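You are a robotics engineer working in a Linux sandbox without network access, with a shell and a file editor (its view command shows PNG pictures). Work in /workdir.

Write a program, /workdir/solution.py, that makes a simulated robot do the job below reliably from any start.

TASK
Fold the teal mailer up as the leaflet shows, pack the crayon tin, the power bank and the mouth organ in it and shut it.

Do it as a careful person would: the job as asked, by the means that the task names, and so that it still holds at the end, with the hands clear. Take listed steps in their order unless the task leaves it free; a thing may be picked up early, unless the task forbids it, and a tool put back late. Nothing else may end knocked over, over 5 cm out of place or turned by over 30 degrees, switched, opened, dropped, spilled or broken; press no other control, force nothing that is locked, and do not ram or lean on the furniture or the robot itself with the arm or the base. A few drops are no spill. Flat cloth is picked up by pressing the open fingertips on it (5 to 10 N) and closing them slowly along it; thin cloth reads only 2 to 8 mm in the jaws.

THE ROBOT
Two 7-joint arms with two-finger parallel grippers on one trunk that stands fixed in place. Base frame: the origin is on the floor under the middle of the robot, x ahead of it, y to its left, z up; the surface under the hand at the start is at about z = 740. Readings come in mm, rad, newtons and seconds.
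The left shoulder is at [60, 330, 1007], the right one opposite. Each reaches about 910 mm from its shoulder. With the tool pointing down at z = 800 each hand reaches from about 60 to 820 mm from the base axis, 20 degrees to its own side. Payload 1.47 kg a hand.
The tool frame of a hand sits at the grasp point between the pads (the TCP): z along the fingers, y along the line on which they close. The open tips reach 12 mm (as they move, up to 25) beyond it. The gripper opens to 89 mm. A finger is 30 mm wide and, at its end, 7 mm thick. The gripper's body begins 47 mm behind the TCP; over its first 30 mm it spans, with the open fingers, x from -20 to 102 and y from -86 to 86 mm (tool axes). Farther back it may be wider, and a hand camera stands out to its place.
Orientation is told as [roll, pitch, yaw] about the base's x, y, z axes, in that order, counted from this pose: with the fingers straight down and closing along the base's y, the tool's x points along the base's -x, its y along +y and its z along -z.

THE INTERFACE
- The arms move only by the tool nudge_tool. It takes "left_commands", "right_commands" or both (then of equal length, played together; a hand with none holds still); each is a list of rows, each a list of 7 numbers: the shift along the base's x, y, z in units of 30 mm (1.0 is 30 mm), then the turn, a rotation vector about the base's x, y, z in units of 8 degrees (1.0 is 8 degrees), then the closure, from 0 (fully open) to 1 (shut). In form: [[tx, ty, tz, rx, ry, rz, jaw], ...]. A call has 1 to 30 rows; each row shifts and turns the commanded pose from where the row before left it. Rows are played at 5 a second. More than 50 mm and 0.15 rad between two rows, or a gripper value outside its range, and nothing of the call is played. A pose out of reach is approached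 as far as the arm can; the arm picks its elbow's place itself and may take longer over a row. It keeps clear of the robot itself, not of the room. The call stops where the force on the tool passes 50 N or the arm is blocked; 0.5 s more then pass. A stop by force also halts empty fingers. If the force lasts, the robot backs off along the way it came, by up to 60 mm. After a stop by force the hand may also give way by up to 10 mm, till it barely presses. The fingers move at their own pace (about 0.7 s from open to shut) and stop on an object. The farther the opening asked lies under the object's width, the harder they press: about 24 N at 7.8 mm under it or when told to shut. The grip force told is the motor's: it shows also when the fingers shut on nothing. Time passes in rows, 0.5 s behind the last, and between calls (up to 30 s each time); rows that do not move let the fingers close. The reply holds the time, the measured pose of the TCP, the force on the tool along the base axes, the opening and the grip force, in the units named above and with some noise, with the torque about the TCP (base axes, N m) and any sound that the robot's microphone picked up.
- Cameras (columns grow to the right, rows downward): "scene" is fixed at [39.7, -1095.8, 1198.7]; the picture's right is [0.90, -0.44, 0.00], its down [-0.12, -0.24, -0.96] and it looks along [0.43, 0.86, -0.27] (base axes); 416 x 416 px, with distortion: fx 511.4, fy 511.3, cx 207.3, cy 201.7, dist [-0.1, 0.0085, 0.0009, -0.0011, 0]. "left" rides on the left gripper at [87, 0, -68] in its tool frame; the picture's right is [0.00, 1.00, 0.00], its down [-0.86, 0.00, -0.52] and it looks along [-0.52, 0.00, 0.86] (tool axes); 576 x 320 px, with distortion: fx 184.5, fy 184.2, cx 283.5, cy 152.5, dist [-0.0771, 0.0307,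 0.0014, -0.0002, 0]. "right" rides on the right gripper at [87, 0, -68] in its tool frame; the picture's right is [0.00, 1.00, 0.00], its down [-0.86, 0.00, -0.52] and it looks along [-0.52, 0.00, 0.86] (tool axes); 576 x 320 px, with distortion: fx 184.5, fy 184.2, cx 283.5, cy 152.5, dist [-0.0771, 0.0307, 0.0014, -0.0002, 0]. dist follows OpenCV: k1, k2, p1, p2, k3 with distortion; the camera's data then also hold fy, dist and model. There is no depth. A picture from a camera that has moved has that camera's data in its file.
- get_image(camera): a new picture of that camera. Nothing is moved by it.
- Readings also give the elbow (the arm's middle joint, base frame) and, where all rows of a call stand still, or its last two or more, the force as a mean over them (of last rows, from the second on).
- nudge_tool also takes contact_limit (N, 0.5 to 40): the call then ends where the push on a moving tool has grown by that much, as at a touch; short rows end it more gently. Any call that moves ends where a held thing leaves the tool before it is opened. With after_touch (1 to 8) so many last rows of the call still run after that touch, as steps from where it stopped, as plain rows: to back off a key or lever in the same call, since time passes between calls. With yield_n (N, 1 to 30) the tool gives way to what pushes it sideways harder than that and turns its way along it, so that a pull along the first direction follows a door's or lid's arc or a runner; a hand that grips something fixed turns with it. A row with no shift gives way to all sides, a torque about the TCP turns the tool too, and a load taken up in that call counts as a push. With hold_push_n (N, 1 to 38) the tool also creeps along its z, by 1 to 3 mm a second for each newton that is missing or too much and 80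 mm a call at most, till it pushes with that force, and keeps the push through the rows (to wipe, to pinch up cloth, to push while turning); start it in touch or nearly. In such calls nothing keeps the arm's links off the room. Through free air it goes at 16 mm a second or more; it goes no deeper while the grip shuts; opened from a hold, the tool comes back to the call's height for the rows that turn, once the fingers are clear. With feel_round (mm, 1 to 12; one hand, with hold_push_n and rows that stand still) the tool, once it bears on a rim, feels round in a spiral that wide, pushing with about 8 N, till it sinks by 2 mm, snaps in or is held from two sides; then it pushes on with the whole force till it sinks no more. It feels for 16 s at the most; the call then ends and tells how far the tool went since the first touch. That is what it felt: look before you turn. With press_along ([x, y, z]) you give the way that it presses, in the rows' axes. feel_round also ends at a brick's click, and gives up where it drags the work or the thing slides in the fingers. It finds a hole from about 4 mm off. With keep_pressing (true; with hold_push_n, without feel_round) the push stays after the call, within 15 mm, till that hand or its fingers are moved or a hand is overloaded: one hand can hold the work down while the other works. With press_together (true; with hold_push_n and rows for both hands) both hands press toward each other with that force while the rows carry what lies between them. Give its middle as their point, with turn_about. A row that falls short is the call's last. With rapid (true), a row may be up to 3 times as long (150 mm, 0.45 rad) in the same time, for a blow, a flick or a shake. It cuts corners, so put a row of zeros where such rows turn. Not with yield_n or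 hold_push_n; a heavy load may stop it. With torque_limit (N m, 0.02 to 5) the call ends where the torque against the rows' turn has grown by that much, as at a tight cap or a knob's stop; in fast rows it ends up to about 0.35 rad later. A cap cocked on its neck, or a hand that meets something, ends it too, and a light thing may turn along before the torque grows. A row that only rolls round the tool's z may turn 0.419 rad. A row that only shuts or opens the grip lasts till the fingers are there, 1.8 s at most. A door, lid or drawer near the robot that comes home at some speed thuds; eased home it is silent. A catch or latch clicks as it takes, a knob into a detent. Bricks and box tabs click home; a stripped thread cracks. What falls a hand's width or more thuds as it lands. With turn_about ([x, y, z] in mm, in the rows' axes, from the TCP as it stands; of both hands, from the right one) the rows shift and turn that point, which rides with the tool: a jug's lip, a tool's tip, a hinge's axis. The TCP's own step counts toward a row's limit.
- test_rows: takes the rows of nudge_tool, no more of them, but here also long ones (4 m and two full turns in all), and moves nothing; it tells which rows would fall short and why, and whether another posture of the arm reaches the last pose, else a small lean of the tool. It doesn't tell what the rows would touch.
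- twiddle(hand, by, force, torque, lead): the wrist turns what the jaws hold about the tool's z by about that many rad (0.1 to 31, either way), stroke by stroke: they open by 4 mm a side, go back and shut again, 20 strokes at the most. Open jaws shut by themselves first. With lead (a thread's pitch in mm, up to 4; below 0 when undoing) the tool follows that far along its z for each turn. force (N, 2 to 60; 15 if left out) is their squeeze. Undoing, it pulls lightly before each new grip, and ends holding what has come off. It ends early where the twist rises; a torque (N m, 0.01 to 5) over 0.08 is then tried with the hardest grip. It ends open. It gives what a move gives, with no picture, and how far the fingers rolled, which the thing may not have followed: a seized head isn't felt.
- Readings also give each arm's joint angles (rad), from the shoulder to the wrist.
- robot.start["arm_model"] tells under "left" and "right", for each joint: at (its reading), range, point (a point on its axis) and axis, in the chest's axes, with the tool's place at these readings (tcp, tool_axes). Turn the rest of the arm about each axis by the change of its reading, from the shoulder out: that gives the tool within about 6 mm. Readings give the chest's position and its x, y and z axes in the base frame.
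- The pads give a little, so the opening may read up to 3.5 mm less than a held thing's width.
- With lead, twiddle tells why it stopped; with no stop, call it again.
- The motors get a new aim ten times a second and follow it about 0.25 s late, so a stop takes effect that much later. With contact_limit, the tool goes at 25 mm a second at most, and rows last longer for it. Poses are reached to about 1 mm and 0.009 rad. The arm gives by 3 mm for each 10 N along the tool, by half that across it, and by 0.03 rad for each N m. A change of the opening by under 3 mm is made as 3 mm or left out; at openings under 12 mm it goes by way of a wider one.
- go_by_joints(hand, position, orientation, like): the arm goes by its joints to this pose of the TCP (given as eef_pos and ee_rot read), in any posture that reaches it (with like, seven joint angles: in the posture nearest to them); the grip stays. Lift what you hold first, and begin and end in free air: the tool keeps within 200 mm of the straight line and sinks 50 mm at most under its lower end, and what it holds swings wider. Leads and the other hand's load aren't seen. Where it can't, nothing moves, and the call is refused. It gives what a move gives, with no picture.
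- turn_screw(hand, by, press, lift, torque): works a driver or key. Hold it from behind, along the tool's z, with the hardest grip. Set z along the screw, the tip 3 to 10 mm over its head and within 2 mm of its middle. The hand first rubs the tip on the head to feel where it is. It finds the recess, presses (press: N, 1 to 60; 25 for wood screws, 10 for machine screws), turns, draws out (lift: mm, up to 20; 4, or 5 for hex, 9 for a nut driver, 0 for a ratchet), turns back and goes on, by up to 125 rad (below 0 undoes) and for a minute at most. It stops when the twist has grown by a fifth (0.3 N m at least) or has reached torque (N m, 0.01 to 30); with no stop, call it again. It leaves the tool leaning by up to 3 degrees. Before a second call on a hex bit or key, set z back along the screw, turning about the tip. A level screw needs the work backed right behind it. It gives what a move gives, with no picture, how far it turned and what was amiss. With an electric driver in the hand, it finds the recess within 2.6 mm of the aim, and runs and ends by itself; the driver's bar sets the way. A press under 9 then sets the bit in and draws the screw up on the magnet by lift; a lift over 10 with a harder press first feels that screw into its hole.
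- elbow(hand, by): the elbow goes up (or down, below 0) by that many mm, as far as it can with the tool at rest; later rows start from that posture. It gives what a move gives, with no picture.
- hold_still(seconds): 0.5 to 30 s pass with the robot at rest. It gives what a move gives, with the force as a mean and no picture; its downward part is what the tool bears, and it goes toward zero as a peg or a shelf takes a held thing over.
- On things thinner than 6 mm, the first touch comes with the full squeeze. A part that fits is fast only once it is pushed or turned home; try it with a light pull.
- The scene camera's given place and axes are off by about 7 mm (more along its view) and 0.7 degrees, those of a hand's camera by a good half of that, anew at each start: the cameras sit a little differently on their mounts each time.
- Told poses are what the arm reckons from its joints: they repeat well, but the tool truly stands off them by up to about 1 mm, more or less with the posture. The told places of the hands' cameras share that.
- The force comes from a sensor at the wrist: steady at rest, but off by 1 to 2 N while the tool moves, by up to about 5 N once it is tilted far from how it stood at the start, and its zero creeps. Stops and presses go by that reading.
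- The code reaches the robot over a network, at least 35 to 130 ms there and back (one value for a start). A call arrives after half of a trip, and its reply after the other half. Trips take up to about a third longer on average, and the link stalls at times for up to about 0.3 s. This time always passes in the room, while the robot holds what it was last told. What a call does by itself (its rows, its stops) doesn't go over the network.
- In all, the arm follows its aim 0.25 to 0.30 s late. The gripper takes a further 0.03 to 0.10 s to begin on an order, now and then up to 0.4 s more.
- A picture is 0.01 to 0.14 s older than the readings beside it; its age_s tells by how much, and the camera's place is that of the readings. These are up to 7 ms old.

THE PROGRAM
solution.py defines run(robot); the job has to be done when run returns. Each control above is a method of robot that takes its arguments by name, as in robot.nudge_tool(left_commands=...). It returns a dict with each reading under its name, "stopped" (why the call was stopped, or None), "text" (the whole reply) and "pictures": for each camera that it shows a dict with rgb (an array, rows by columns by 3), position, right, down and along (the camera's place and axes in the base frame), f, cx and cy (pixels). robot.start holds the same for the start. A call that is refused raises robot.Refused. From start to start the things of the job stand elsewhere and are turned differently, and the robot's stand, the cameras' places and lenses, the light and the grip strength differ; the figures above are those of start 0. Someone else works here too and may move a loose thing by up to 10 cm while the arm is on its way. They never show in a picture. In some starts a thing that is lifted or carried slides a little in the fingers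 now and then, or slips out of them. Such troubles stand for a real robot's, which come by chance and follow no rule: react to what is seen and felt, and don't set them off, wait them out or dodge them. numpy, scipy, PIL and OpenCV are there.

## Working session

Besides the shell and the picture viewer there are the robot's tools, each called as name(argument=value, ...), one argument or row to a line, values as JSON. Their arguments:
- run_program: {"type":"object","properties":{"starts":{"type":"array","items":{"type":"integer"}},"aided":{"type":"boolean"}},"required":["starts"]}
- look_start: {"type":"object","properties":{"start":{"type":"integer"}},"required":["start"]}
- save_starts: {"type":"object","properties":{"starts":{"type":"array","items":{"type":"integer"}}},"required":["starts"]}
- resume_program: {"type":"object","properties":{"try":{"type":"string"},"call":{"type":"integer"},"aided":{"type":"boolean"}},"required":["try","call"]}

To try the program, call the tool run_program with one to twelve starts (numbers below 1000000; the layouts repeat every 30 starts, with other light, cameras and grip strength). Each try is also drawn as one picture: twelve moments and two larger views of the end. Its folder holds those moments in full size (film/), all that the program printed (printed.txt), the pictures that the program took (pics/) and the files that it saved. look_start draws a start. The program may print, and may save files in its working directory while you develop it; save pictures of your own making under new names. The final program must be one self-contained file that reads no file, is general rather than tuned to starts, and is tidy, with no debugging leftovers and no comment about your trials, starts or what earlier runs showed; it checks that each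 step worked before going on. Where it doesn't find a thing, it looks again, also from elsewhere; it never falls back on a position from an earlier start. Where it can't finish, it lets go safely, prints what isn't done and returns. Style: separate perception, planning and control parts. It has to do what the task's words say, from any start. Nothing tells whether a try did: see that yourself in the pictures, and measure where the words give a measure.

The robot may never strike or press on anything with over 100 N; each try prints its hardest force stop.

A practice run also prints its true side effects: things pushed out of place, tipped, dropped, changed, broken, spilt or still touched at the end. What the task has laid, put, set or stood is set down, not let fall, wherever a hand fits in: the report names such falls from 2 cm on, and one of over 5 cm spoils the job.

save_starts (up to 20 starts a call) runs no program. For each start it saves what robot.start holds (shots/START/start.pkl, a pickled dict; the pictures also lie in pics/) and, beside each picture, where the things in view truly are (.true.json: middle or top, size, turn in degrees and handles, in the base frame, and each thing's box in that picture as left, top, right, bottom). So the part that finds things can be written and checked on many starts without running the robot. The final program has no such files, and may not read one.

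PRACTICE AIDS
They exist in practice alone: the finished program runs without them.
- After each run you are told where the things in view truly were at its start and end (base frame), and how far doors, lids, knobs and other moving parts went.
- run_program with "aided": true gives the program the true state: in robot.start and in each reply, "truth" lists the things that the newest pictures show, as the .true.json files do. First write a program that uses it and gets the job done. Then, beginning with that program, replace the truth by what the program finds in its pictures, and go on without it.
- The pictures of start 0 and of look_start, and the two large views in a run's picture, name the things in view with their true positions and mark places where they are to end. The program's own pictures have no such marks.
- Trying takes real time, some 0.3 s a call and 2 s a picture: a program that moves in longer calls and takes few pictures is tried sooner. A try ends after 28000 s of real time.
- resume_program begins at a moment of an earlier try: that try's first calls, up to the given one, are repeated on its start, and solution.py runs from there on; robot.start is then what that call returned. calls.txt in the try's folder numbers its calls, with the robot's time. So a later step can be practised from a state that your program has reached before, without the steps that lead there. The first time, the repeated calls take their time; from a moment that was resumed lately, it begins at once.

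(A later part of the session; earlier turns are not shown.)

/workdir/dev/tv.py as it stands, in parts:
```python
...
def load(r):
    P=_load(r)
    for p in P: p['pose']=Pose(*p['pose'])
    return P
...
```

run_program(
  starts=[120,121,124,126,113],
)

```text
start 120: the program ran to its end; ended at 847 s after 371 calls; force stops 0; side effects: none; picture: runs/049_start120/film.png
truly, at the start (base frame, mm): teal mailer middle [599.0, 22.0, 741.0], turned -152.0 degrees; crayon tin middle [447.0, -236.0, 748.0], turned 126.0 degrees; teal mailer inside top [601.0, 18.0, 743.0], turned -152.0 degrees; power bank middle [559.0, -299.0, 748.0], turned 149.0 degrees; mouth organ middle [431.0, 405.0, 749.0], turned -43.0 degrees; teal mailer right front ear middle [457.0, 46.0, 741.0], turned to -0.0 degrees (shut 90.0, open 0.0); teal mailer right inner wall middle [425.0, -70.0, 741.0], turned to 0.0 degrees (shut 90.0, open 0.0); teal mailer right back ear middle [538.0, -109.0, 741.0], turned to 0.0 degrees (shut 90.0, open 0.0); teal mailer right wall top middle [456.0, -53.0, 741.0], turned to 0.0 degrees (shut 90.0, open 0.0); teal mailer right lid wing middle [587.0, -184.0, 741.0], turned to 0.0 degrees (shut 90.0, open 0.0); teal mailer front wall middle [558.0, 100.0, 741.0], turned to 0.0 degrees (shut 90.0, open 0.0); teal mailer right outer wall middle [488.0, -37.0, 741.0], turned to -0.0 degrees (shut 90.0, open 0.0); teal mailer back wall middle [641.0, -57.0, 741.0], turned to -0.0 degrees (shut 90.0, open 0.0); teal mailer lid middle [681.0, -135.0, 741.0], turned to -0.0 degrees (shut 90.0, open 0.0); teal mailer left front ear middle [660.0, 153.0, 741.0], turned to -0.0 degrees (shut 90.0, open 0.0)
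truly, at the end (base frame, mm): teal mailer left wall top middle [480.0, 63.0, 806.0], turned to 93.0 degrees (shut 90.0, open 0.0); teal mailer right wall top middle [478.0, -118.0, 806.0], turned to 92.9 degrees (shut 90.0, open 0.0); teal mailer right lid wing middle [479.0, -108.0, 780.0], turned to 93.3 degrees (shut 90.0, open 0.0); teal mailer left lid wing middle [480.0, 52.0, 780.0], turned to 95.5 degrees (shut 90.0, open 0.0); teal mailer right outer wall middle [478.0, -121.0, 774.0], turned to 89.6 degrees (shut 90.0, open 0.0); teal mailer left outer wall middle [480.0, 66.0, 774.0], turned to 89.6 degrees (shut 90.0, open 0.0); teal mailer right inner wall middle [478.0, -114.0, 774.0], turned to 86.5 degrees (shut 90.0, open 0.0); teal mailer left inner wall middle [479.0, 59.0, 774.0], turned to 86.4 degrees (shut 90.0, open 0.0); teal mailer lid middle [479.0, -28.0, 804.0], turned to 91.1 degrees (shut 90.0, open 0.0); teal mailer back wall middle [534.0, -28.0, 774.0], turned to 91.2 degrees (shut 90.0, open 0.0); teal mailer front wall middle [422.0, -27.0, 774.0], turned to 89.2 degrees (shut 90.0, open 0.0); leaflet middle [943.0, -46.0, 873.0], turned -87.0 degrees
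truly, parts that move: teal mailer right front ear turns from 90 (shut) to 0 (open) degrees: -0 at the start, -44.5 to 151.5 on the way, 89.5 at the end; teal mailer right inner wall turns from 90 (shut) to 0 (open) degrees: 0 at the start, 0 to 109.9 on the way, 86.5 at the end; teal mailer right back ear turns from 90 (shut) to 0 (open) degrees: 0 at the start, -58.8 to 150.8 on the way, 89.5 at the end; teal mailer right wall top turns from 90 (shut) to 0 (open) degrees: 0 at the start, 0 to 99.2 on the way, 92.9 at the end; teal mailer right lid wing turns from 90 (shut) to 0 (open) degrees: 0 at the start, -23.5 to 158 on the way, 93.3 at the end; teal mailer front wall turns from 90 (shut) to 0 (open) degrees: 0 at the start, -4.8 to 150.9 on the way, 89.2 at the end; teal mailer right outer wall turns from 90 (shut) to 0 (open) degrees: -0 at the start, -0 to 90.4 on the way, 89.6 at the end; teal mailer back wall turns from 90 (shut) to 0 (open) degrees: -0 at the start, -0.7 to 155 on the way, 91.2 at the end

start 121: the program ran to its end; ended at 933 s after 411 calls; force stops 0; side effects: none; picture: runs/049_start121/film.png
truly, at the start (base frame, mm): teal mailer middle [479.0, 129.0, 741.0], turned -97.0 degrees; crayon tin middle [709.0, -127.0, 748.0], turned 65.0 degrees; teal mailer inside top [483.0, 129.0, 743.0], turned -97.0 degrees; power bank middle [460.0, -234.0, 748.0], turned -20.0 degrees; mouth organ middle [650.0, 516.0, 749.0], turned -149.0 degrees; teal mailer right inner wall middle [455.0, -66.0, 741.0], turned to 0.0 degrees (shut 90.0, open 0.0); teal mailer right wall top middle [460.0, -31.0, 741.0], turned to 0.0 degrees (shut 90.0, open 0.0); teal mailer right outer wall middle [464.0, 4.0, 741.0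], turned to -0.0 degrees (shut 90.0, open 0.0); teal mailer right back ear middle [552.0, 5.0, 741.0], turned to 0.0 degrees (shut 90.0, open 0.0); teal mailer left inner wall middle [503.0, 325.0, 741.0], turned to 0.0 degrees (shut 90.0, open 0.0); teal mailer left wall top middle [499.0, 290.0, 741.0], turned to 0.0 degrees (shut 90.0, open 0.0); teal mailer right front ear middle [378.0, 26.0, 741.0], turned to -0.0 degrees (shut 90.0, open 0.0); teal mailer left outer wall middle [494.0, 254.0, 741.0], turned to -0.0 degrees (shut 90.0, open 0.0); teal mailer right lid wing middle [642.0, 3.0, 741.0], turned to 0.0 degrees (shut 90.0, open 0.0); teal mailer left front ear middle [406.0, 254.0, 741.0], turned to -0.0 degrees (shut 90.0, open 0.0); teal mailer left back ear middle [580.0, 233.0, 741.0], turned to 0.0 degrees (shut 90.0, open 0.0)
truly, at the end (base frame, mm): teal mailer right wall top middle [482.0, -79.0, 806.0], turned to 92.7 degrees (shut 90.0, open 0.0); teal mailer left wall top middle [484.0, 101.0, 806.0], turned to 92.9 degrees (shut 90.0, open 0.0); teal mailer right lid wing middle [483.0, -69.0, 780.0], turned to 94.2 degrees (shut 90.0, open 0.0); teal mailer left lid wing middle [484.0, 90.0, 780.0], turned to 97.8 degrees (shut 90.0, open 0.0); teal mailer right outer wall middle [482.0, -82.0, 774.0], turned to 89.6 degrees (shut 90.0, open 0.0); teal mailer left outer wall middle [484.0, 105.0, 774.0], turned to 89.6 degrees (shut 90.0, open 0.0); teal mailer right inner wall middle [482.0, -75.0, 774.0], turned to 86.6 degrees (shut 90.0, open 0.0); teal mailer left inner wall middle [483.0, 98.0, 774.0], turned to 86.4 degrees (shut 90.0, open 0.0); teal mailer lid middle [483.0, 11.0, 804.0], turned to 91.1 degrees (shut 90.0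, open 0.0); teal mailer back wall middle [539.0, 11.0, 774.0], turned to 91.2 degrees (shut 90.0, open 0.0); teal mailer front wall middle [426.0, 12.0, 774.0], turned to 89.2 degrees (shut 90.0, open 0.0); leaflet middle [928.0, 152.0, 873.0], turned -89.0 degrees
truly, parts that move: teal mailer right inner wall turns from 90 (shut) to 0 (open) degrees: 0 at the start, 0 to 110 on the way, 86.6 at the end; teal mailer right wall top turns from 90 (shut) to 0 (open) degrees: 0 at the start, 0 to 99.2 on the way, 92.7 at the end; teal mailer right outer wall turns from 90 (shut) to 0 (open) degrees: -0 at the start, -0 to 90.4 on the way, 89.6 at the end; teal mailer right back ear turns from 90 (shut) to 0 (open) degrees: 0 at the start, -71.9 to 152 on the way, 89.5 at the end; teal mailer left inner wall turns from 90 (shut) to 0 (open) degrees: 0 at the start, 0 to 109.5 on the way, 86.4 at the end; teal mailer left wall top turns from 90 (shut) to 0 (open) degrees: 0 at the start, 0 to 98.9 on the way, 92.9 at the end; teal mailer right front ear turns from 90 (shut) to 0 (open) degrees: -0 at the start, -43.8 to 152.8 on the way, 89.5 at the end; teal mailer left outer wall turns from 90 (shut) to 0 (open) degrees: -0 at the start, -0 to 90.4 on the way, 89.6 at the end
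While trying to pack the crayon tin: stopped in row 4 (right hand): the held thing left the tool; the commanded pose is now the measured one

start 124: the program ran to its end; ended at 935 s after 430 calls; force stops 0; side effects: none; picture: runs/049_start124/film.png
truly, at the start (base frame, mm): teal mailer middle [621.0, 156.0, 741.0], turned 131.0 degrees; crayon tin middle [519.0, -175.0, 748.0], turned 90.0 degrees; teal mailer inside top [618.0, 154.0, 743.0], turned 131.0 degrees; power bank middle [687.0, -139.0, 748.0], turned -166.0 degrees; mouth organ middle [498.0, 389.0, 749.0], turned 162.0 degrees; teal mailer right inner wall middle [491.0, 304.0, 741.0], turned to 0.0 degrees (shut 90.0, open 0.0); teal mailer right wall top middle [514.0, 278.0, 741.0], turned to 0.0 degrees (shut 90.0, open 0.0); teal mailer right outer wall middle [538.0, 251.0, 741.0], turned to -0.0 degrees (shut 90.0, open 0.0); teal mailer right back ear middle [479.0, 185.0, 741.0], turned to 0.0 degrees (shut 90.0, open 0.0); teal mailer right front ear middle [611.0, 301.0, 741.0], turned to -0.0 degrees (shut 90.0, open 0.0); teal mailer right lid wing middle [418.0, 119.0, 741.0], turned to 0.0 degrees (shut 90.0, open 0.0); teal mailer tuck flap middle [426.0, -16.0, 741.0], turned to -0.0 degrees (shut 90.0, open 0.0); teal mailer left lid wing middle [559.0, -40.0, 741.0], turned to 0.0 degrees (shut 90.0, open 0.0); teal mailer back wall middle [554.0, 97.0, 741.0], turned to -0.0 degrees (shut 90.0, open 0.0); teal mailer lid middle [489.0, 40.0, 741.0], turned to -0.0 degrees (shut 90.0, open 0.0); teal mailer front wall middle [688.0, 215.0, 741.0], turned to 0.0 degrees (shut 90.0, open 0.0)
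truly, at the end (base frame, mm): teal mailer left wall top middle [505.0, 108.0, 806.0], turned to 93.0 degrees (shut 90.0, open 0.0); teal mailer right wall top middle [503.0, -73.0, 806.0], turned to 92.9 degrees (shut 90.0, open 0.0); teal mailer right lid wing middle [504.0, -63.0, 780.0], turned to 92.3 degrees (shut 90.0, open 0.0); teal mailer left lid wing middle [506.0, 97.0, 780.0], turned to 95.3 degrees (shut 90.0, open 0.0); teal mailer left outer wall middle [505.0, 111.0, 774.0], turned to 89.6 degrees (shut 90.0, open 0.0); teal mailer right outer wall middle [503.0, -76.0, 774.0], turned to 89.6 degrees (shut 90.0, open 0.0); teal mailer left inner wall middle [505.0, 104.0, 774.0], turned to 86.4 degrees (shut 90.0, open 0.0); teal mailer right inner wall middle [503.0, -69.0, 774.0], turned to 86.4 degrees (shut 90.0, open 0.0); teal mailer lid middle [505.0, 18.0, 804.0], turned to 91.1 degrees (shut 90.0, open 0.0); teal mailer back wall middle [560.0, 17.0, 774.0], turned to 91.2 degrees (shut 90.0, open 0.0); teal mailer front wall middle [447.0, 18.0, 774.0], turned to 89.2 degrees (shut 90.0, open 0.0)
truly, parts that move: teal mailer right inner wall turns from 90 (shut) to 0 (open) degrees: 0 at the start, 0 to 110.1 on the way, 86.4 at the end; teal mailer right wall top turns from 90 (shut) to 0 (open) degrees: 0 at the start, 0 to 98.6 on the way, 92.9 at the end; teal mailer right outer wall turns from 90 (shut) to 0 (open) degrees: -0 at the start, -0 to 90.4 on the way, 89.6 at the end; teal mailer right back ear turns from 90 (shut) to 0 (open) degrees: 0 at the start, -64 to 148.7 on the way, 89.5 at the end; teal mailer right front ear turns from 90 (shut) to 0 (open) degrees: -0 at the start, -43.7 to 153.3 on the way, 89.5 at the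 end; teal mailer right lid wing turns from 90 (shut) to 0 (open) degrees: 0 at the start, -24.3 to 158.5 on the way, 92.3 at the end; teal mailer tuck flap turns from 90 (shut) to 0 (open) degrees: -0 at the start, -0 to 141.6 on the way, 88.5 at the end; teal mailer left lid wing turns from 90 (shut) to 0 (open) degrees: 0 at the start, 0 to 160.7 on the way, 95.3 at the end
While trying to pack the mouth organ: the mouth organ is not in the fingers

start 126: the program ran to its end; ended at 904 s after 393 calls; force stops 0; side effects: none; picture: runs/049_start126/film.png
truly, at the start (base frame, mm): teal mailer middle [588.0, -32.0, 741.0], turned -126.0 degrees; crayon tin middle [549.0, -298.0, 748.0], turned -174.0 degrees; teal mailer inside top [592.0, -35.0, 743.0], turned -126.0 degrees; power bank middle [730.0, -323.0, 748.0], turned -40.0 degrees; mouth organ middle [657.0, 334.0, 749.0], turned 179.0 degrees; teal mailer right back ear middle [591.0, -177.0, 741.0], turned to 0.0 degrees (shut 90.0, open 0.0); teal mailer right inner wall middle [472.0, -191.0, 741.0], turned to 0.0 degrees (shut 90.0, open 0.0); teal mailer right lid wing middle [668.0, -222.0, 741.0], turned to 0.0 degrees (shut 90.0, open 0.0); teal mailer right wall top middle [493.0, -163.0, 741.0], turned to 0.0 degrees (shut 90.0, open 0.0); teal mailer right outer wall middle [514.0, -134.0, 741.0], turned to -0.0 degrees (shut 90.0, open 0.0); teal mailer back wall middle [660.0, -85.0, 741.0], turned to -0.0 degrees (shut 90.0, open 0.0); teal mailer front wall middle [517.0, 20.0, 741.0], turned to 0.0 degrees (shut 90.0, open 0.0); teal mailer left front ear middle [586.0, 112.0, 741.0], turned to -0.0 degrees (shut 90.0, open 0.0); teal mailer lid middle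 [731.0, -137.0, 741.0], turned to -0.0 degrees (shut 90.0, open 0.0); teal mailer right front ear middle [450.0, -73.0, 741.0], turned to -0.0 degrees (shut 90.0, open 0.0); teal mailer tuck flap middle [798.0, -186.0, 741.0], turned to -0.0 degrees (shut 90.0, open 0.0)
truly, at the end (base frame, mm): teal mailer right wall top middle [473.0, -84.0, 806.0], turned to 93.1 degrees (shut 90.0, open 0.0); teal mailer left wall top middle [477.0, 96.0, 806.0], turned to 92.4 degrees (shut 90.0, open 0.0); teal mailer right lid wing middle [474.0, -74.0, 780.0], turned to 94.8 degrees (shut 90.0, open 0.0); teal mailer left lid wing middle [477.0, 87.0, 780.0], turned to 92.0 degrees (shut 90.0, open 0.0); teal mailer right outer wall middle [473.0, -88.0, 774.0], turned to 89.6 degrees (shut 90.0, open 0.0); teal mailer right inner wall middle [473.0, -80.0, 774.0], turned to 86.3 degrees (shut 90.0, open 0.0); teal mailer left outer wall middle [477.0, 100.0, 774.0], turned to 89.6 degrees (shut 90.0, open 0.0); teal mailer left inner wall middle [476.0, 92.0, 774.0], turned to 86.9 degrees (shut 90.0, open 0.0); teal mailer lid middle [475.0, 6.0, 804.0], turned to 91.1 degrees (shut 90.0, open 0.0); teal mailer back wall middle [531.0, 5.0, 774.0], turned to 91.2 degrees (shut 90.0, open 0.0); teal mailer front wall middle [418.0, 7.0, 774.0], turned to 89.2 degrees (shut 90.0, open 0.0); leaflet middle [982.0, 82.0, 873.0], turned -73.0 degrees
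truly, parts that move: teal mailer right back ear turns from 90 (shut) to 0 (open) degrees: 0 at the start, -72.4 to 150.7 on the way, 89.5 at the end; teal mailer right inner wall turns from 90 (shut) to 0 (open) degrees: 0 at the start, 0 to 109.1 on the way, 86.3 at the end; teal mailer right lid wing turns from 90 (shut) to 0 (open) degrees: 0 at the start, -24.3 to 158.5 on the way, 94.8 at the end; teal mailer right wall top turns from 90 (shut) to 0 (open) degrees: 0 at the start, 0 to 98.9 on the way, 93.1 at the end; teal mailer right outer wall turns from 90 (shut) to 0 (open) degrees: -0 at the start, -0 to 90.3 on the way, 89.6 at the end; teal mailer back wall turns from 90 (shut) to 0 (open) degrees: -0 at the start, -0.9 to 159.2 on the way, 91.2 at the end; teal mailer front wall turns from 90 (shut) to 0 (open) degrees: 0 at the start, -5.4 to 150.9 on the way, 89.2 at the end; teal mailer left front ear turns from 90 (shut) to 0 (open) degrees: -0 at the start, -44.4 to 154.3 on the way, 89.5 at the end

start 113: the program ran to its end; ended at 916 s after 404 calls; force stops 0; side effects: none; picture: runs/049_start113/film.png
truly, at the start (base frame, mm): teal mailer middle [498.0, -10.0, 741.0], turned -4.0 degrees; crayon tin middle [390.0, -357.0, 748.0], turned 164.0 degrees; teal mailer inside top [498.0, -6.0, 743.0], turned -4.0 degrees; power bank middle [739.0, -293.0, 748.0], turned 126.0 degrees; mouth organ middle [436.0, 319.0, 749.0], turned 158.0 degrees; teal mailer left back ear middle [390.0, 86.0, 741.0], turned to 0.0 degrees (shut 90.0, open 0.0); teal mailer back wall middle [505.0, 79.0, 741.0], turned to -0.0 degrees (shut 90.0, open 0.0); teal mailer left lid wing middle [405.0, 174.0, 741.0], turned to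 0.0 degrees (shut 90.0, open 0.0); teal mailer lid middle [511.0, 166.0, 741.0], turned to -0.0 degrees (shut 90.0, open 0.0); teal mailer left outer wall middle [372.0, 0.0, 741.0], turned to -0.0 degrees (shut 90.0, open 0.0); teal mailer tuck flap middle [517.0, 250.0, 741.0], turned to -0.0 degrees (shut 90.0, open 0.0); teal mailer left wall top middle [337.0, 2.0, 741.0], turned to -0.0 degrees (shut 90.0, open 0.0); teal mailer right lid wing middle [617.0, 159.0, 741.0], turned to 0.0 degrees (shut 90.0, open 0.0); teal mailer right back ear middle [619.0, 69.0, 741.0], turned to 0.0 degrees (shut 90.0, open 0.0); teal mailer left inner wall middle [301.0, 5.0, 741.0], turned to -0.0 degrees (shut 90.0, open 0.0); teal mailer left front ear middle [377.0, -89.0, 741.0], turned to -0.0 degrees (shut 90.0, open 0.0)
truly, at the end (base frame, mm): teal mailer right wall top middle [447.0, -97.0, 806.0], turned to 92.9 degrees (shut 90.0, open 0.0); teal mailer left wall top middle [451.0, 83.0, 806.0], turned to 92.9 degrees (shut 90.0, open 0.0); teal mailer right lid wing middle [448.0, -86.0, 780.0], turned to 96.3 degrees (shut 90.0, open 0.0); teal mailer left lid wing middle [452.0, 72.0, 780.0], turned to 97.1 degrees (shut 90.0, open 0.0); teal mailer right outer wall middle [447.0, -101.0, 774.0], turned to 89.6 degrees (shut 90.0, open 0.0); teal mailer left outer wall middle [451.0, 86.0, 774.0], turned to 89.6 degrees (shut 90.0, open 0.0); teal mailer right inner wall middle [447.0, -93.0, 774.0], turned to 86.4 degrees (shut 90.0, open 0.0); teal mailer left inner wall middle [451.0, 79.0, 774.0], turned to 86.5 degrees (shut 90.0, open 0.0); teal mailer lid middle [449.0, -7.0, 804.0], turned to 91.2 degrees (shut 90.0, open 0.0); teal mailer back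 wall middle [505.0, -8.0, 774.0], turned to 91.2 degrees (shut 90.0, open 0.0); teal mailer front wall middle [392.0, -6.0, 774.0], turned to 89.2 degrees (shut 90.0, open 0.0); leaflet middle [898.0, 45.0, 873.0], turned -88.0 degrees
truly, parts that move: teal mailer left back ear turns from 90 (shut) to 0 (open) degrees: 0 at the start, -74.6 to 150.9 on the way, 89.5 at the end; teal mailer back wall turns from 90 (shut) to 0 (open) degrees: -0 at the start, -1 to 159.9 on the way, 91.2 at the end; teal mailer left lid wing turns from 90 (shut) to 0 (open) degrees: 0 at the start, 0 to 162.5 on the way, 97.1 at the end; teal mailer lid turns from 90 (shut) to 0 (open) degrees: -0 at the start, -78.3 to 91.2 on the way, 91.2 at the end; teal mailer left outer wall turns from 90 (shut) to 0 (open) degrees: -0 at the start, -0 to 90.4 on the way, 89.6 at the end; teal mailer tuck flap turns from 90 (shut) to 0 (open) degrees: -0 at the start, -0 to 141.7 on the way, 88.4 at the end; teal mailer left wall top turns from 90 (shut) to 0 (open) degrees: -0 at the start, -0 to 99 on the way, 92.9 at the end; teal mailer right lid wing turns from 90 (shut) to 0 (open) degrees: 0 at the start, -24.2 to 161.8 on the way, 96.3 at the end
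```

View /workdir/runs/049_start124/film.png

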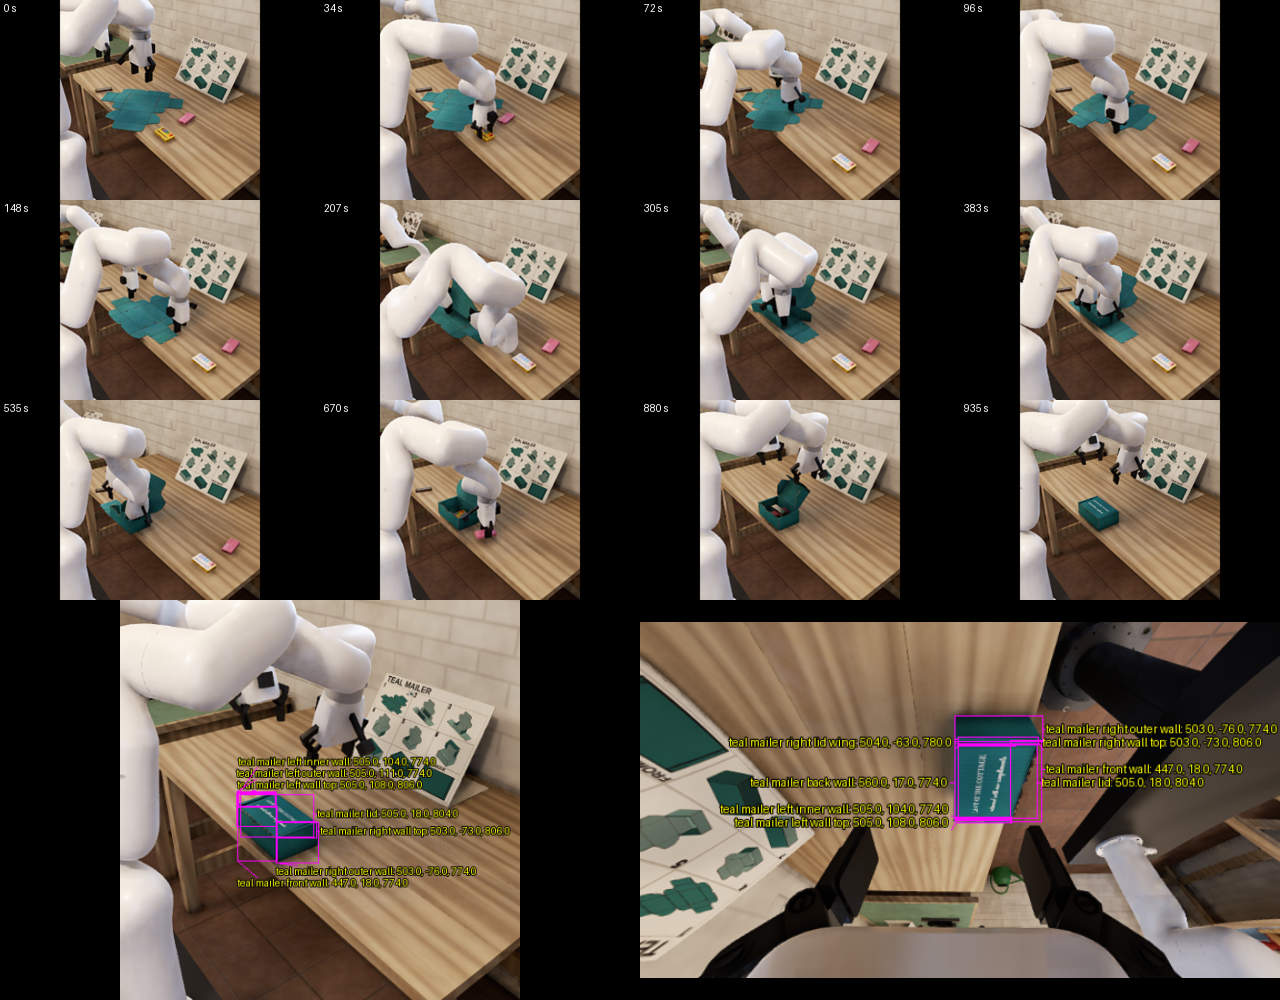

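```bash
cd /workdir; ls runs/049_start124 runs/049_start124/film; ls runs/049_start124/pics | tail -40; cat runs/049_start124/printed.txt; tail -5 runs/049_start124/calls.txt | cut -c1-300
```

```text
runs/049_start124:
calls.txt
film
film.png
pics
printed.txt
solution.py

runs/049_start124/film:
00_0s.png
01_34s.png
02_72s.png
03_96s.png
04_148s.png
05_207s.png
06_305s.png
07_383s.png
08_535s.png
09_670s.png
10_880s.png
11_935s.png
397_left.json
397_left.png
398_right.json
398_right.png
400_left.json
400_left.png
410_left.json
410_left.png
412_left.json
412_left.png
413_right.json
413_right.png
415_left.json
415_left.png
416_right.json
416_right.png
418_left.json
418_left.png
419_right.json
419_right.png
434_left.json
434_left.png
435_right.json
435_right.png
438_left.json
438_left.png
439_right.json
439_right.png
453_left.json
453_left.png
454_right.json
454_right.png
456_left.json
456_left.png
457_right.json
457_right.png
479_left.json
479_left.png
480_right.json
480_right.png
While trying to pack the mouth organ: the mouth organ is not in the fingers
426 926.7 s hold_still
427 929.9 s nudge_tool
428 934.6 s nudge_tool
429 934.7 s get_image
430 934.7 s get_image
```

```bash
cd /workdir; cat > dev/sheet.py <<'EOF'
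import sys, glob, os, cv2, numpy as np
run = sys.argv[1]
rows = []
for d in sorted(glob.glob(f'/workdir/runs/{run}_start*')):
    r = sorted(glob.glob(d + '/pics/*_right.png'), key=lambda p: int(os.path.basename(p).split('_')[0]))
    tiles = []
    for p in (r[-3], r[-1]):
        im = cv2.imread(p)[20:260, 230:470]
        tiles.append(cv2.resize(im, (256, 256), interpolation=cv2.INTER_CUBIC))
    f = sorted(glob.glob(d + '/film/*.png'))[-1]
    tiles.append(cv2.resize(cv2.imread(f), (256, 256), interpolation=cv2.INTER_AREA))
    col = np.vstack(tiles)
    cv2.putText(col, d.split('start')[-1], (5, 20), 0, 0.7, (0, 255, 255), 2)
    rows.append(col)
cv2.imwrite('/workdir/z.png', np.hstack(rows))
EOF
python3 dev/sheet.py 049
```

```text
(no output)
```

View /workdir/z.png

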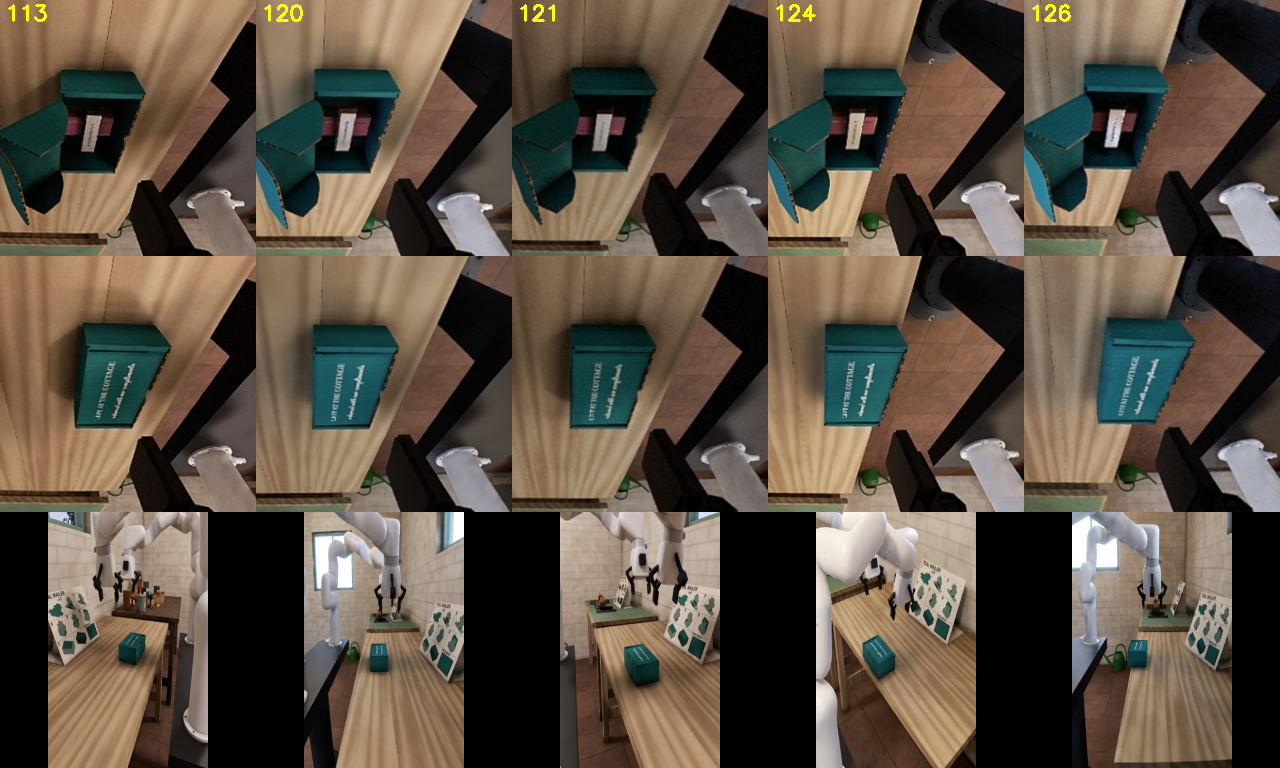

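```bash
cd /workdir; cat dev/sum.sh; cat dev/stub.py | head -120; ls runs | tail -20
```

```text
#!/bin/bash
# short digest of runs: sum.sh 047
cd /workdir
for r in runs/$1_*; do echo "## $r $(grep -c . $r/log.txt) lines, $(grep -o '^#[0-9]* [0-9]*s' $r/log.txt | tail -1)"; cut -c1-200 $r/printed.txt | head -8
grep -E "STOP|thud|SEE none|None|INPLACE False" $r/log.txt | grep -v "set_down:touc\|square_walls:pres" | cut -c1-170 | head -${2:-6}; tail -1 $r/log.txt | cut -c1-200; done

class Watched(Eyes):
    "real eyes, errors logged against the truth; HELP: fall back on the truth where far off"
    def find_table(s,p,b):
        T,fd=super().find_table(p,b); log('TABLE %.1f %.2f foot %.0f'%(T.origin[0],T.yaw,fd(np.arange(-400,400,10)).min()),*[I(m[:3]) for m in s.mounts.values()]); return T,fd
    def measure_mailer(s,p,frame,folds,creases):
        r=super().measure_mailer(p,frame,folds,creases)
        if 'teal mailer' not in truth(): return r
        T=true_folds(); F=true_frame()
        if r is None: log('SEE none'); return (F,{**folds,**{c:T[c] for c in creases if c in T}}) if HELP else None
        d=F.place_of(r[0]); log('SEE %.1f,%.1f,%.1f'%d,*['%s=%.0f(%.0f)'%(sh(c),r[1][c],T.get(c,999)) for c in creases])
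        if not HELP: return r
        return (r[0] if np.abs(d).max()<4 else F),{**r[1],**{c:T[c] for c in creases if c in T and abs(T[c]-r[1][c])>10}}
    def mailer_in_place(s,*a):
        r=super().mailer_in_place(*a); log('INPLACE',r,*s.debug); return r
    def find_thing(s,thing,p,*a):
        r=super().find_thing(thing,p,*a); t=truth().get(thing.name)
        if not t: return r
        F=Frame(*t['centre'][:2],740,t['yaw']); d=r and np.array(F.place_of(r))
        if r: d[2]=wrap(d[2],180)
        log('SEE',thing.name,I(d) if r else None,'%.2f %.2f'%s.debug)
        return r if not HELP or r and np.abs(d).max()<6 else F
    def find_near(s,thing,p,*a):
        r=super().find_near(thing,p,*a); t=truth().get(thing.name)
        log('SEE near',thing.name,r and t and I(r.origin-t['centre']),'%.2f %.2f'%s.debug); return r
HELP=False
RESUME=None
def run(robot):
    J=DBG['job']=Job(Counted(robot,RESUME[1] if RESUME else 0)); J.eyes=Watched()
    if RESUME: load_state(J,'/workdir/runs/%s/state%d.pkl'%RESUME)
    J.run(); log('END',angs(J.arms,True))
047_start41
047_start43
047_start45
047_start46
047_start48
048_start2
048_start49
048_start50
048_start51
048_start53
048_start55
048_start56
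048_start57
048_start58
048_start78
049_start113
049_start120
049_start121
049_start124
049_start126
```

```bash
cd /workdir; for r in runs/048_start53 runs/048_start56 runs/048_start2; do echo "## $r"; grep -n "shut_lid\|END" $r/log.txt | cut -c1-260 | tail -18; done; ls dev; sed -n 1,60p dev/g_*.py 2>/dev/null
```

```text
## runs/048_start53
342:#409 949s shut_lid:1657 l(-87,-11,132) r(0,92,226) M(0,-1,1)y0 t0 
344:#412 950s shut_lid:1658 l(-89,-10,78) 
345:#413 952s shut_lid:1658 l(-88,-10,72) F(0,-2,3) 
346:#415 954s shut_lid:hold l(-88,-10,71) F(1,0,10) 
347:#416 956s shut_lid:1659 r(0,93,147) 
348:#417 961s shut_lid:1660 r(0,-34,109) F(0,1,3) Lid=45
349:#418 963s shut_lid:1662 r(0,-30,107) F(-1,2,2) o81 
350:#419 965s shut_lid:1662 r(1,-25,108) F(0,2,1) o71 Tk=87
351:#420 967s shut_lid:1662 r(0,-18,107) o59 Tk=102
352:#421 969s shut_lid:1662 r(0,-15,103) F(0,2,2) o53 Lid=48 Tk=112
353:#422 970s shut_lid:1664 r(-1,-16,99) F(0,-2,6) o53 Lid=54 Tk=114
354:#423 971s shut_lid:1664 r(-1,-15,92) F(-2,-1,6) o61 Lid=57
355:#424 972s shut_lid:1664 r(0,-14,85) F(0,-1,6) o69 Lid=62 Tk=112
356:#426 976s shut_lid:1669 r(0,-65,70) F(1,-1,2) o66 Lid=87 Tk=92
357:#427 980s shut_lid:pres r(0,-62,62) F(2,1,7) o68 Lid=91 Tk=88
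358:#428 989s shut_lid:wait 
359:#429 992s shut_lid:1672 r(0,-68,134) o66 l(-89,-10,132) 
362:END bW=91 fW=89 LbE=90 LfE=90 LiW=86 LWg=94 LoW=90 LWt=93 Lid=91 RbE=90 RfE=90 RiW=93 RWg=94 RoW=90 RWt=86 Tk=88
## runs/048_start56
309:#354 788s shut_lid:1657 l(-88,-10,132) r(0,108,214) M(-1,-1,1)y1 t0 
311:#357 790s shut_lid:1658 l(-88,-10,78) 
312:#358 791s shut_lid:1658 l(-87,-10,72) 
313:#360 794s shut_lid:hold l(-87,-10,71) F(-1,-1,10) 
314:#361 795s shut_lid:1659 r(0,108,135) 
315:#362 800s shut_lid:1660 r(-1,-34,109) F(0,0,4) Lid=45
316:#363 802s shut_lid:1662 r(1,-29,107) F(-1,2,2) o80 
317:#364 804s shut_lid:1662 r(0,-25,108) F(1,0,3) o71 
318:#365 806s shut_lid:1662 r(0,-18,106) o60 Tk=102
319:#366 808s shut_lid:1662 r(0,-15,103) F(-1,2,2) o52 Lid=48 Tk=113
320:#367 809s shut_lid:1664 r(0,-16,99) F(0,-1,5) o53 Lid=52
321:#368 810s shut_lid:1664 r(0,-15,91) F(0,-1,6) o60 Lid=58 Tk=116
322:#369 812s shut_lid:1664 r(0,-15,85) F(0,0,6) o69 Lid=62 Tk=111
323:#371 816s shut_lid:1669 r(0,-64,72) F(0,1,3) o67 Lid=86 Tk=94
324:#372 819s shut_lid:pres r(0,-63,63) F(1,1,8) o67 Lid=91 Tk=88
325:#373 828s shut_lid:wait 
326:#374 831s shut_lid:1672 r(0,-66,135) o66 l(-89,-11,133) 
329:END bW=91 fW=89 LbE=90 LfE=90 LiW=86 LWg=95 LoW=90 LWt=93 Lid=91 RbE=90 RfE=90 RiW=86 RWg=94 RoW=90 RWt=93 Tk=89
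## runs/048_start2
309:#367 827s shut_lid:1657 l(-88,-10,131) r(0,108,213) M(0,-1,1)y0 t0 
311:#370 829s shut_lid:1658 l(-89,-10,78) 
312:#371 830s shut_lid:1658 l(-89,-10,72) 
313:#372 832s shut_lid:hold l(-88,-9,71) F(0,0,11) 
314:#373 833s shut_lid:1659 r(0,109,133) 
315:#374 838s shut_lid:1660 r(0,-34,108) F(0,0,3) Lid=45
316:#375 840s shut_lid:1662 r(0,-29,108) o80 
317:#376 842s shut_lid:1662 r(1,-24,108) F(0,3,0) o71 Tk=90
318:#377 844s shut_lid:1662 r(0,-18,107) o59 Tk=103
319:#378 845s shut_lid:1662 r(-1,-15,103) F(-1,2,2) o52 Lid=48 Tk=114
320:#379 847s shut_lid:1664 r(-1,-16,99) F(1,-1,5) o54 Lid=52
321:#380 848s shut_lid:1664 r(0,-14,91) F(0,1,5) o60 Lid=57 Tk=119
322:#381 850s shut_lid:1664 r(0,-16,84) F(-1,-2,5) o69 Lid=63 Tk=111
323:#383 853s shut_lid:1669 r(0,-64,71) F(0,2,3) o67 Lid=87 Tk=93
324:#384 857s shut_lid:pres r(0,-63,63) F(2,2,8) o68 Lid=91 Tk=88
325:#385 865s shut_lid:wait 
326:#386 869s shut_lid:1672 r(0,-67,135) o66 l(-89,-11,134) 
329:END bW=90 fW=89 LbE=90 LfE=90 LiW=86 LWg=93 LoW=90 LWt=93 Lid=91 RbE=90 RfE=90 RiW=86 RWg=94 RoW=90 RWt=93 Tk=88
a_geometry.py
b_control.py
c_model.py
d_eyes.py
dbg.py
e_plan.py
ed.py
edges.pkl
f_job.py
fake.py
kin.py
last.py
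old
ops.py
sheet.py
stub.py
sum.sh
t8.py
tv.py
vis.py
x1.py
x2.py
x3.py
x4.py
x_lock.py
```

```bash
cd /workdir; for r in runs/04[78]_start*; do echo "$r: $(sed -n '/shut_lid/,$p' $r/log.txt | grep -o 'M([^)]*)y[-0-9]*' | tr '\n' ' ')"; done; sed -n 1,200p dev/dbg.py | grep -n "M(" ; tail -22 runs/049_start126/calls.txt; tail -22 runs/049_start113/calls.txt | head -3
```

```text
runs/047_start37: M(0,0,1)y0 M(1,0,1)y0 M(1,-1,1)y-1 M(1,0,1)y-0 
runs/047_start38: M(-1,-1,1)y-0 M(0,-2,1)y-0 
runs/047_start40: M(0,-2,1)y-0 
runs/047_start41: M(0,-2,1)y0 
runs/047_start43: M(0,0,1)y1 M(0,-1,1)y-0 M(0,-1,1)y0 M(0,-2,1)y0 
runs/047_start45: M(0,-1,1)y-0 M(0,-2,1)y-0 M(1,-4,1)y-1 M(1,-5,1)y-1 
runs/047_start46: M(0,-1,1)y0 M(1,-1,1)y0 M(1,-1,1)y-1 
runs/047_start48: 
runs/048_start2: M(0,-1,1)y0 
runs/048_start49: M(0,-1,1)y0 M(0,0,1)y0 M(0,-1,1)y0 M(0,-2,1)y-1 
runs/048_start50: M(-1,-2,1)y0 
runs/048_start51: M(0,-2,1)y-1 M(0,-1,1)y-0 
runs/048_start53: M(0,-1,1)y0 
runs/048_start55: M(0,-1,1)y0 M(1,-2,1)y0 M(1,-3,1)y-1 M(1,-4,1)y-1 
runs/048_start56: M(-1,-1,1)y1 
runs/048_start57: M(0,-2,1)y1 M(0,-2,1)y-0 
runs/048_start58: M(0,-1,1)y-0 M(1,-3,1)y-1 M(1,0,1)y0 
runs/048_start78: M(0,0,1)y0 M(0,-1,1)y-1 M(1,-2,1)y-1 
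34:        s='M(%s)y%.0f t%.0f'%(I(F.to_local(m['centre'])),wrap(m['yaw']-F.yaw),m['tilt'])
372 856.3 s get_image
373 856.5 s get_image
374 857.7 s nudge_tool
375 858.9 s nudge_tool
376 860.6 s nudge_tool
377 862.1 s nudge_tool
378 867.4 s nudge_tool
379 869.2 s nudge_tool
380 871.1 s nudge_tool
381 873.0 s nudge_tool
382 874.8 s nudge_tool
383 876.5 s nudge_tool
384 877.8 s nudge_tool
385 879.0 s nudge_tool
386 881.0 s nudge_tool
387 883.0 s nudge_tool
388 886.7 s nudge_tool
389 895.3 s hold_still
390 899.0 s nudge_tool
391 903.9 s nudge_tool
392 904.0 s get_image
393 904.2 s get_image
383 866.4 s get_image
384 867.7 s nudge_tool
385 868.7 s nudge_tool
```

```bash
cd /workdir; python3 - <<'EOF'
import glob, json, os
for s in (126,113):
    d=f'runs/049_start{s}'
    r=sorted(glob.glob(d+'/pics/*_left.json'), key=lambda p:int(os.path.basename(p).split('_')[0]))
    print(s)
    for p in r[-14:]:
        j=json.load(open(p)); print(os.path.basename(p), [round(v) for v in j['position']])
EOF
python3 - <<'EOF'
import glob, os, cv2, numpy as np
rows=[]
for s in (126,113):
    d=f'/workdir/runs/049_start{s}'
    t=[]
    for h in ('left','right'):
        r=sorted(glob.glob(d+f'/pics/*_{h}.png'), key=lambda p:int(os.path.basename(p).split('_')[0]))
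        t.append(np.hstack([cv2.resize(cv2.imread(p),(432,240),interpolation=cv2.INTER_AREA) for p in r[-3:]]))
    rows+=t
cv2.imwrite('/workdir/z.png',np.vstack(rows))
EOF
```

```text
126
311_left.json [454, 109, 932]
317_left.json [563, 249, 1034]
335_left.json [562, 249, 1037]
361_left.json [563, 249, 1035]
364_left.json [741, 408, 912]
374_left.json [511, 100, 962]
376_left.json [567, 250, 1035]
379_left.json [584, 179, 925]
383_left.json [567, 249, 1036]
399_left.json [566, 250, 1036]
402_left.json [713, 228, 965]
417_left.json [567, 251, 1036]
420_left.json [588, 177, 924]
441_left.json [567, 247, 1035]
113
323_left.json [302, 94, 931]
329_left.json [538, 235, 1036]
354_left.json [538, 235, 1035]
372_left.json [537, 234, 1035]
376_left.json [517, 379, 912]
386_left.json [485, 86, 963]
388_left.json [538, 235, 1035]
391_left.json [560, 165, 924]
394_left.json [538, 234, 1035]
409_left.json [538, 234, 1035]
413_left.json [702, 208, 953]
428_left.json [537, 234, 1035]
431_left.json [561, 164, 925]
453_left.json [540, 236, 1035]
```

View /workdir/z.png

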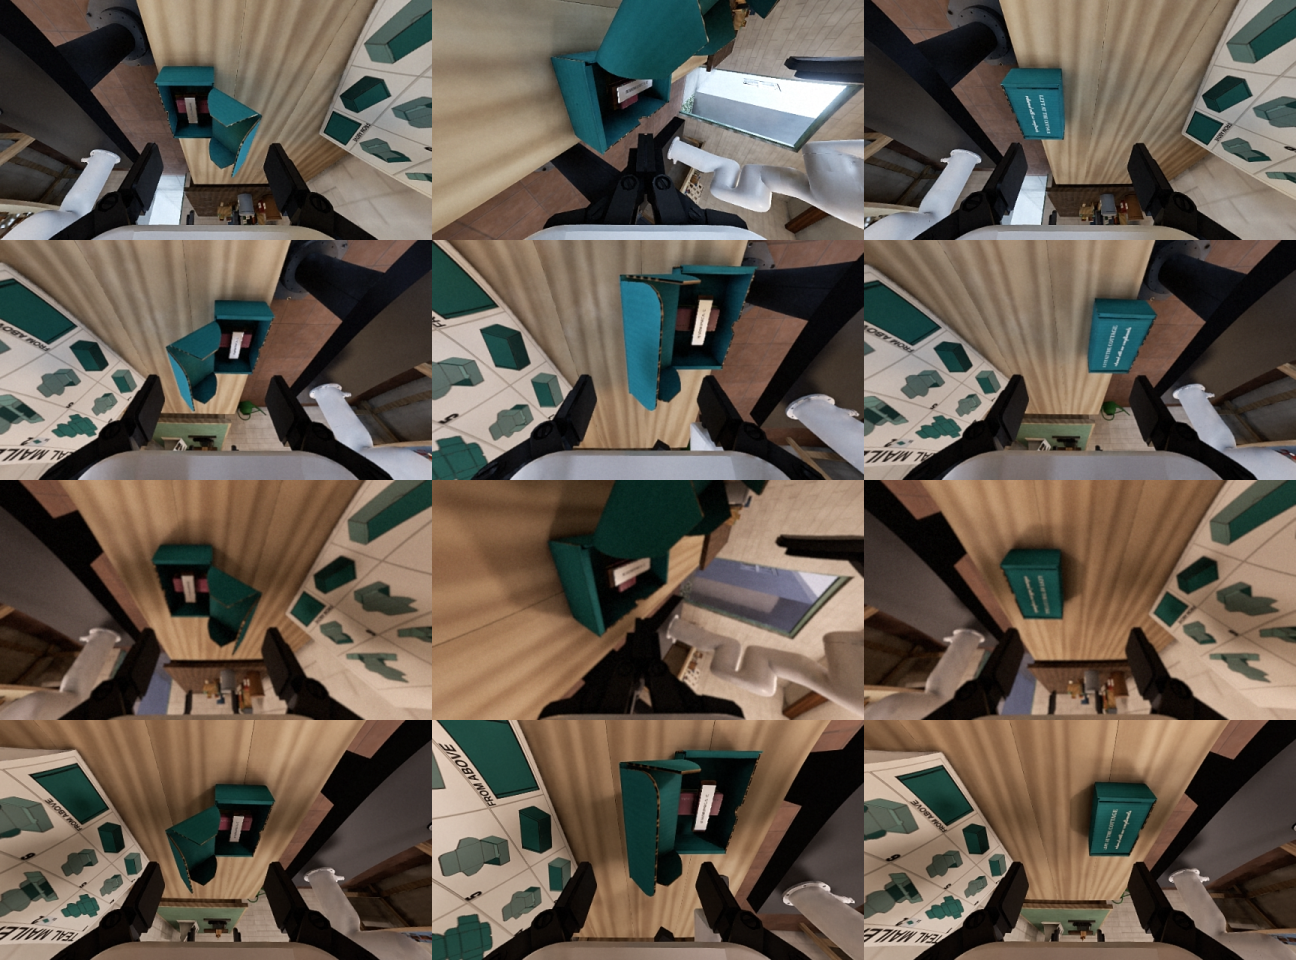

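```bash
cd /workdir; cp solution.py dev/old/final_049.py; ./mk dev/stub.py
```

```text
(no output)
```

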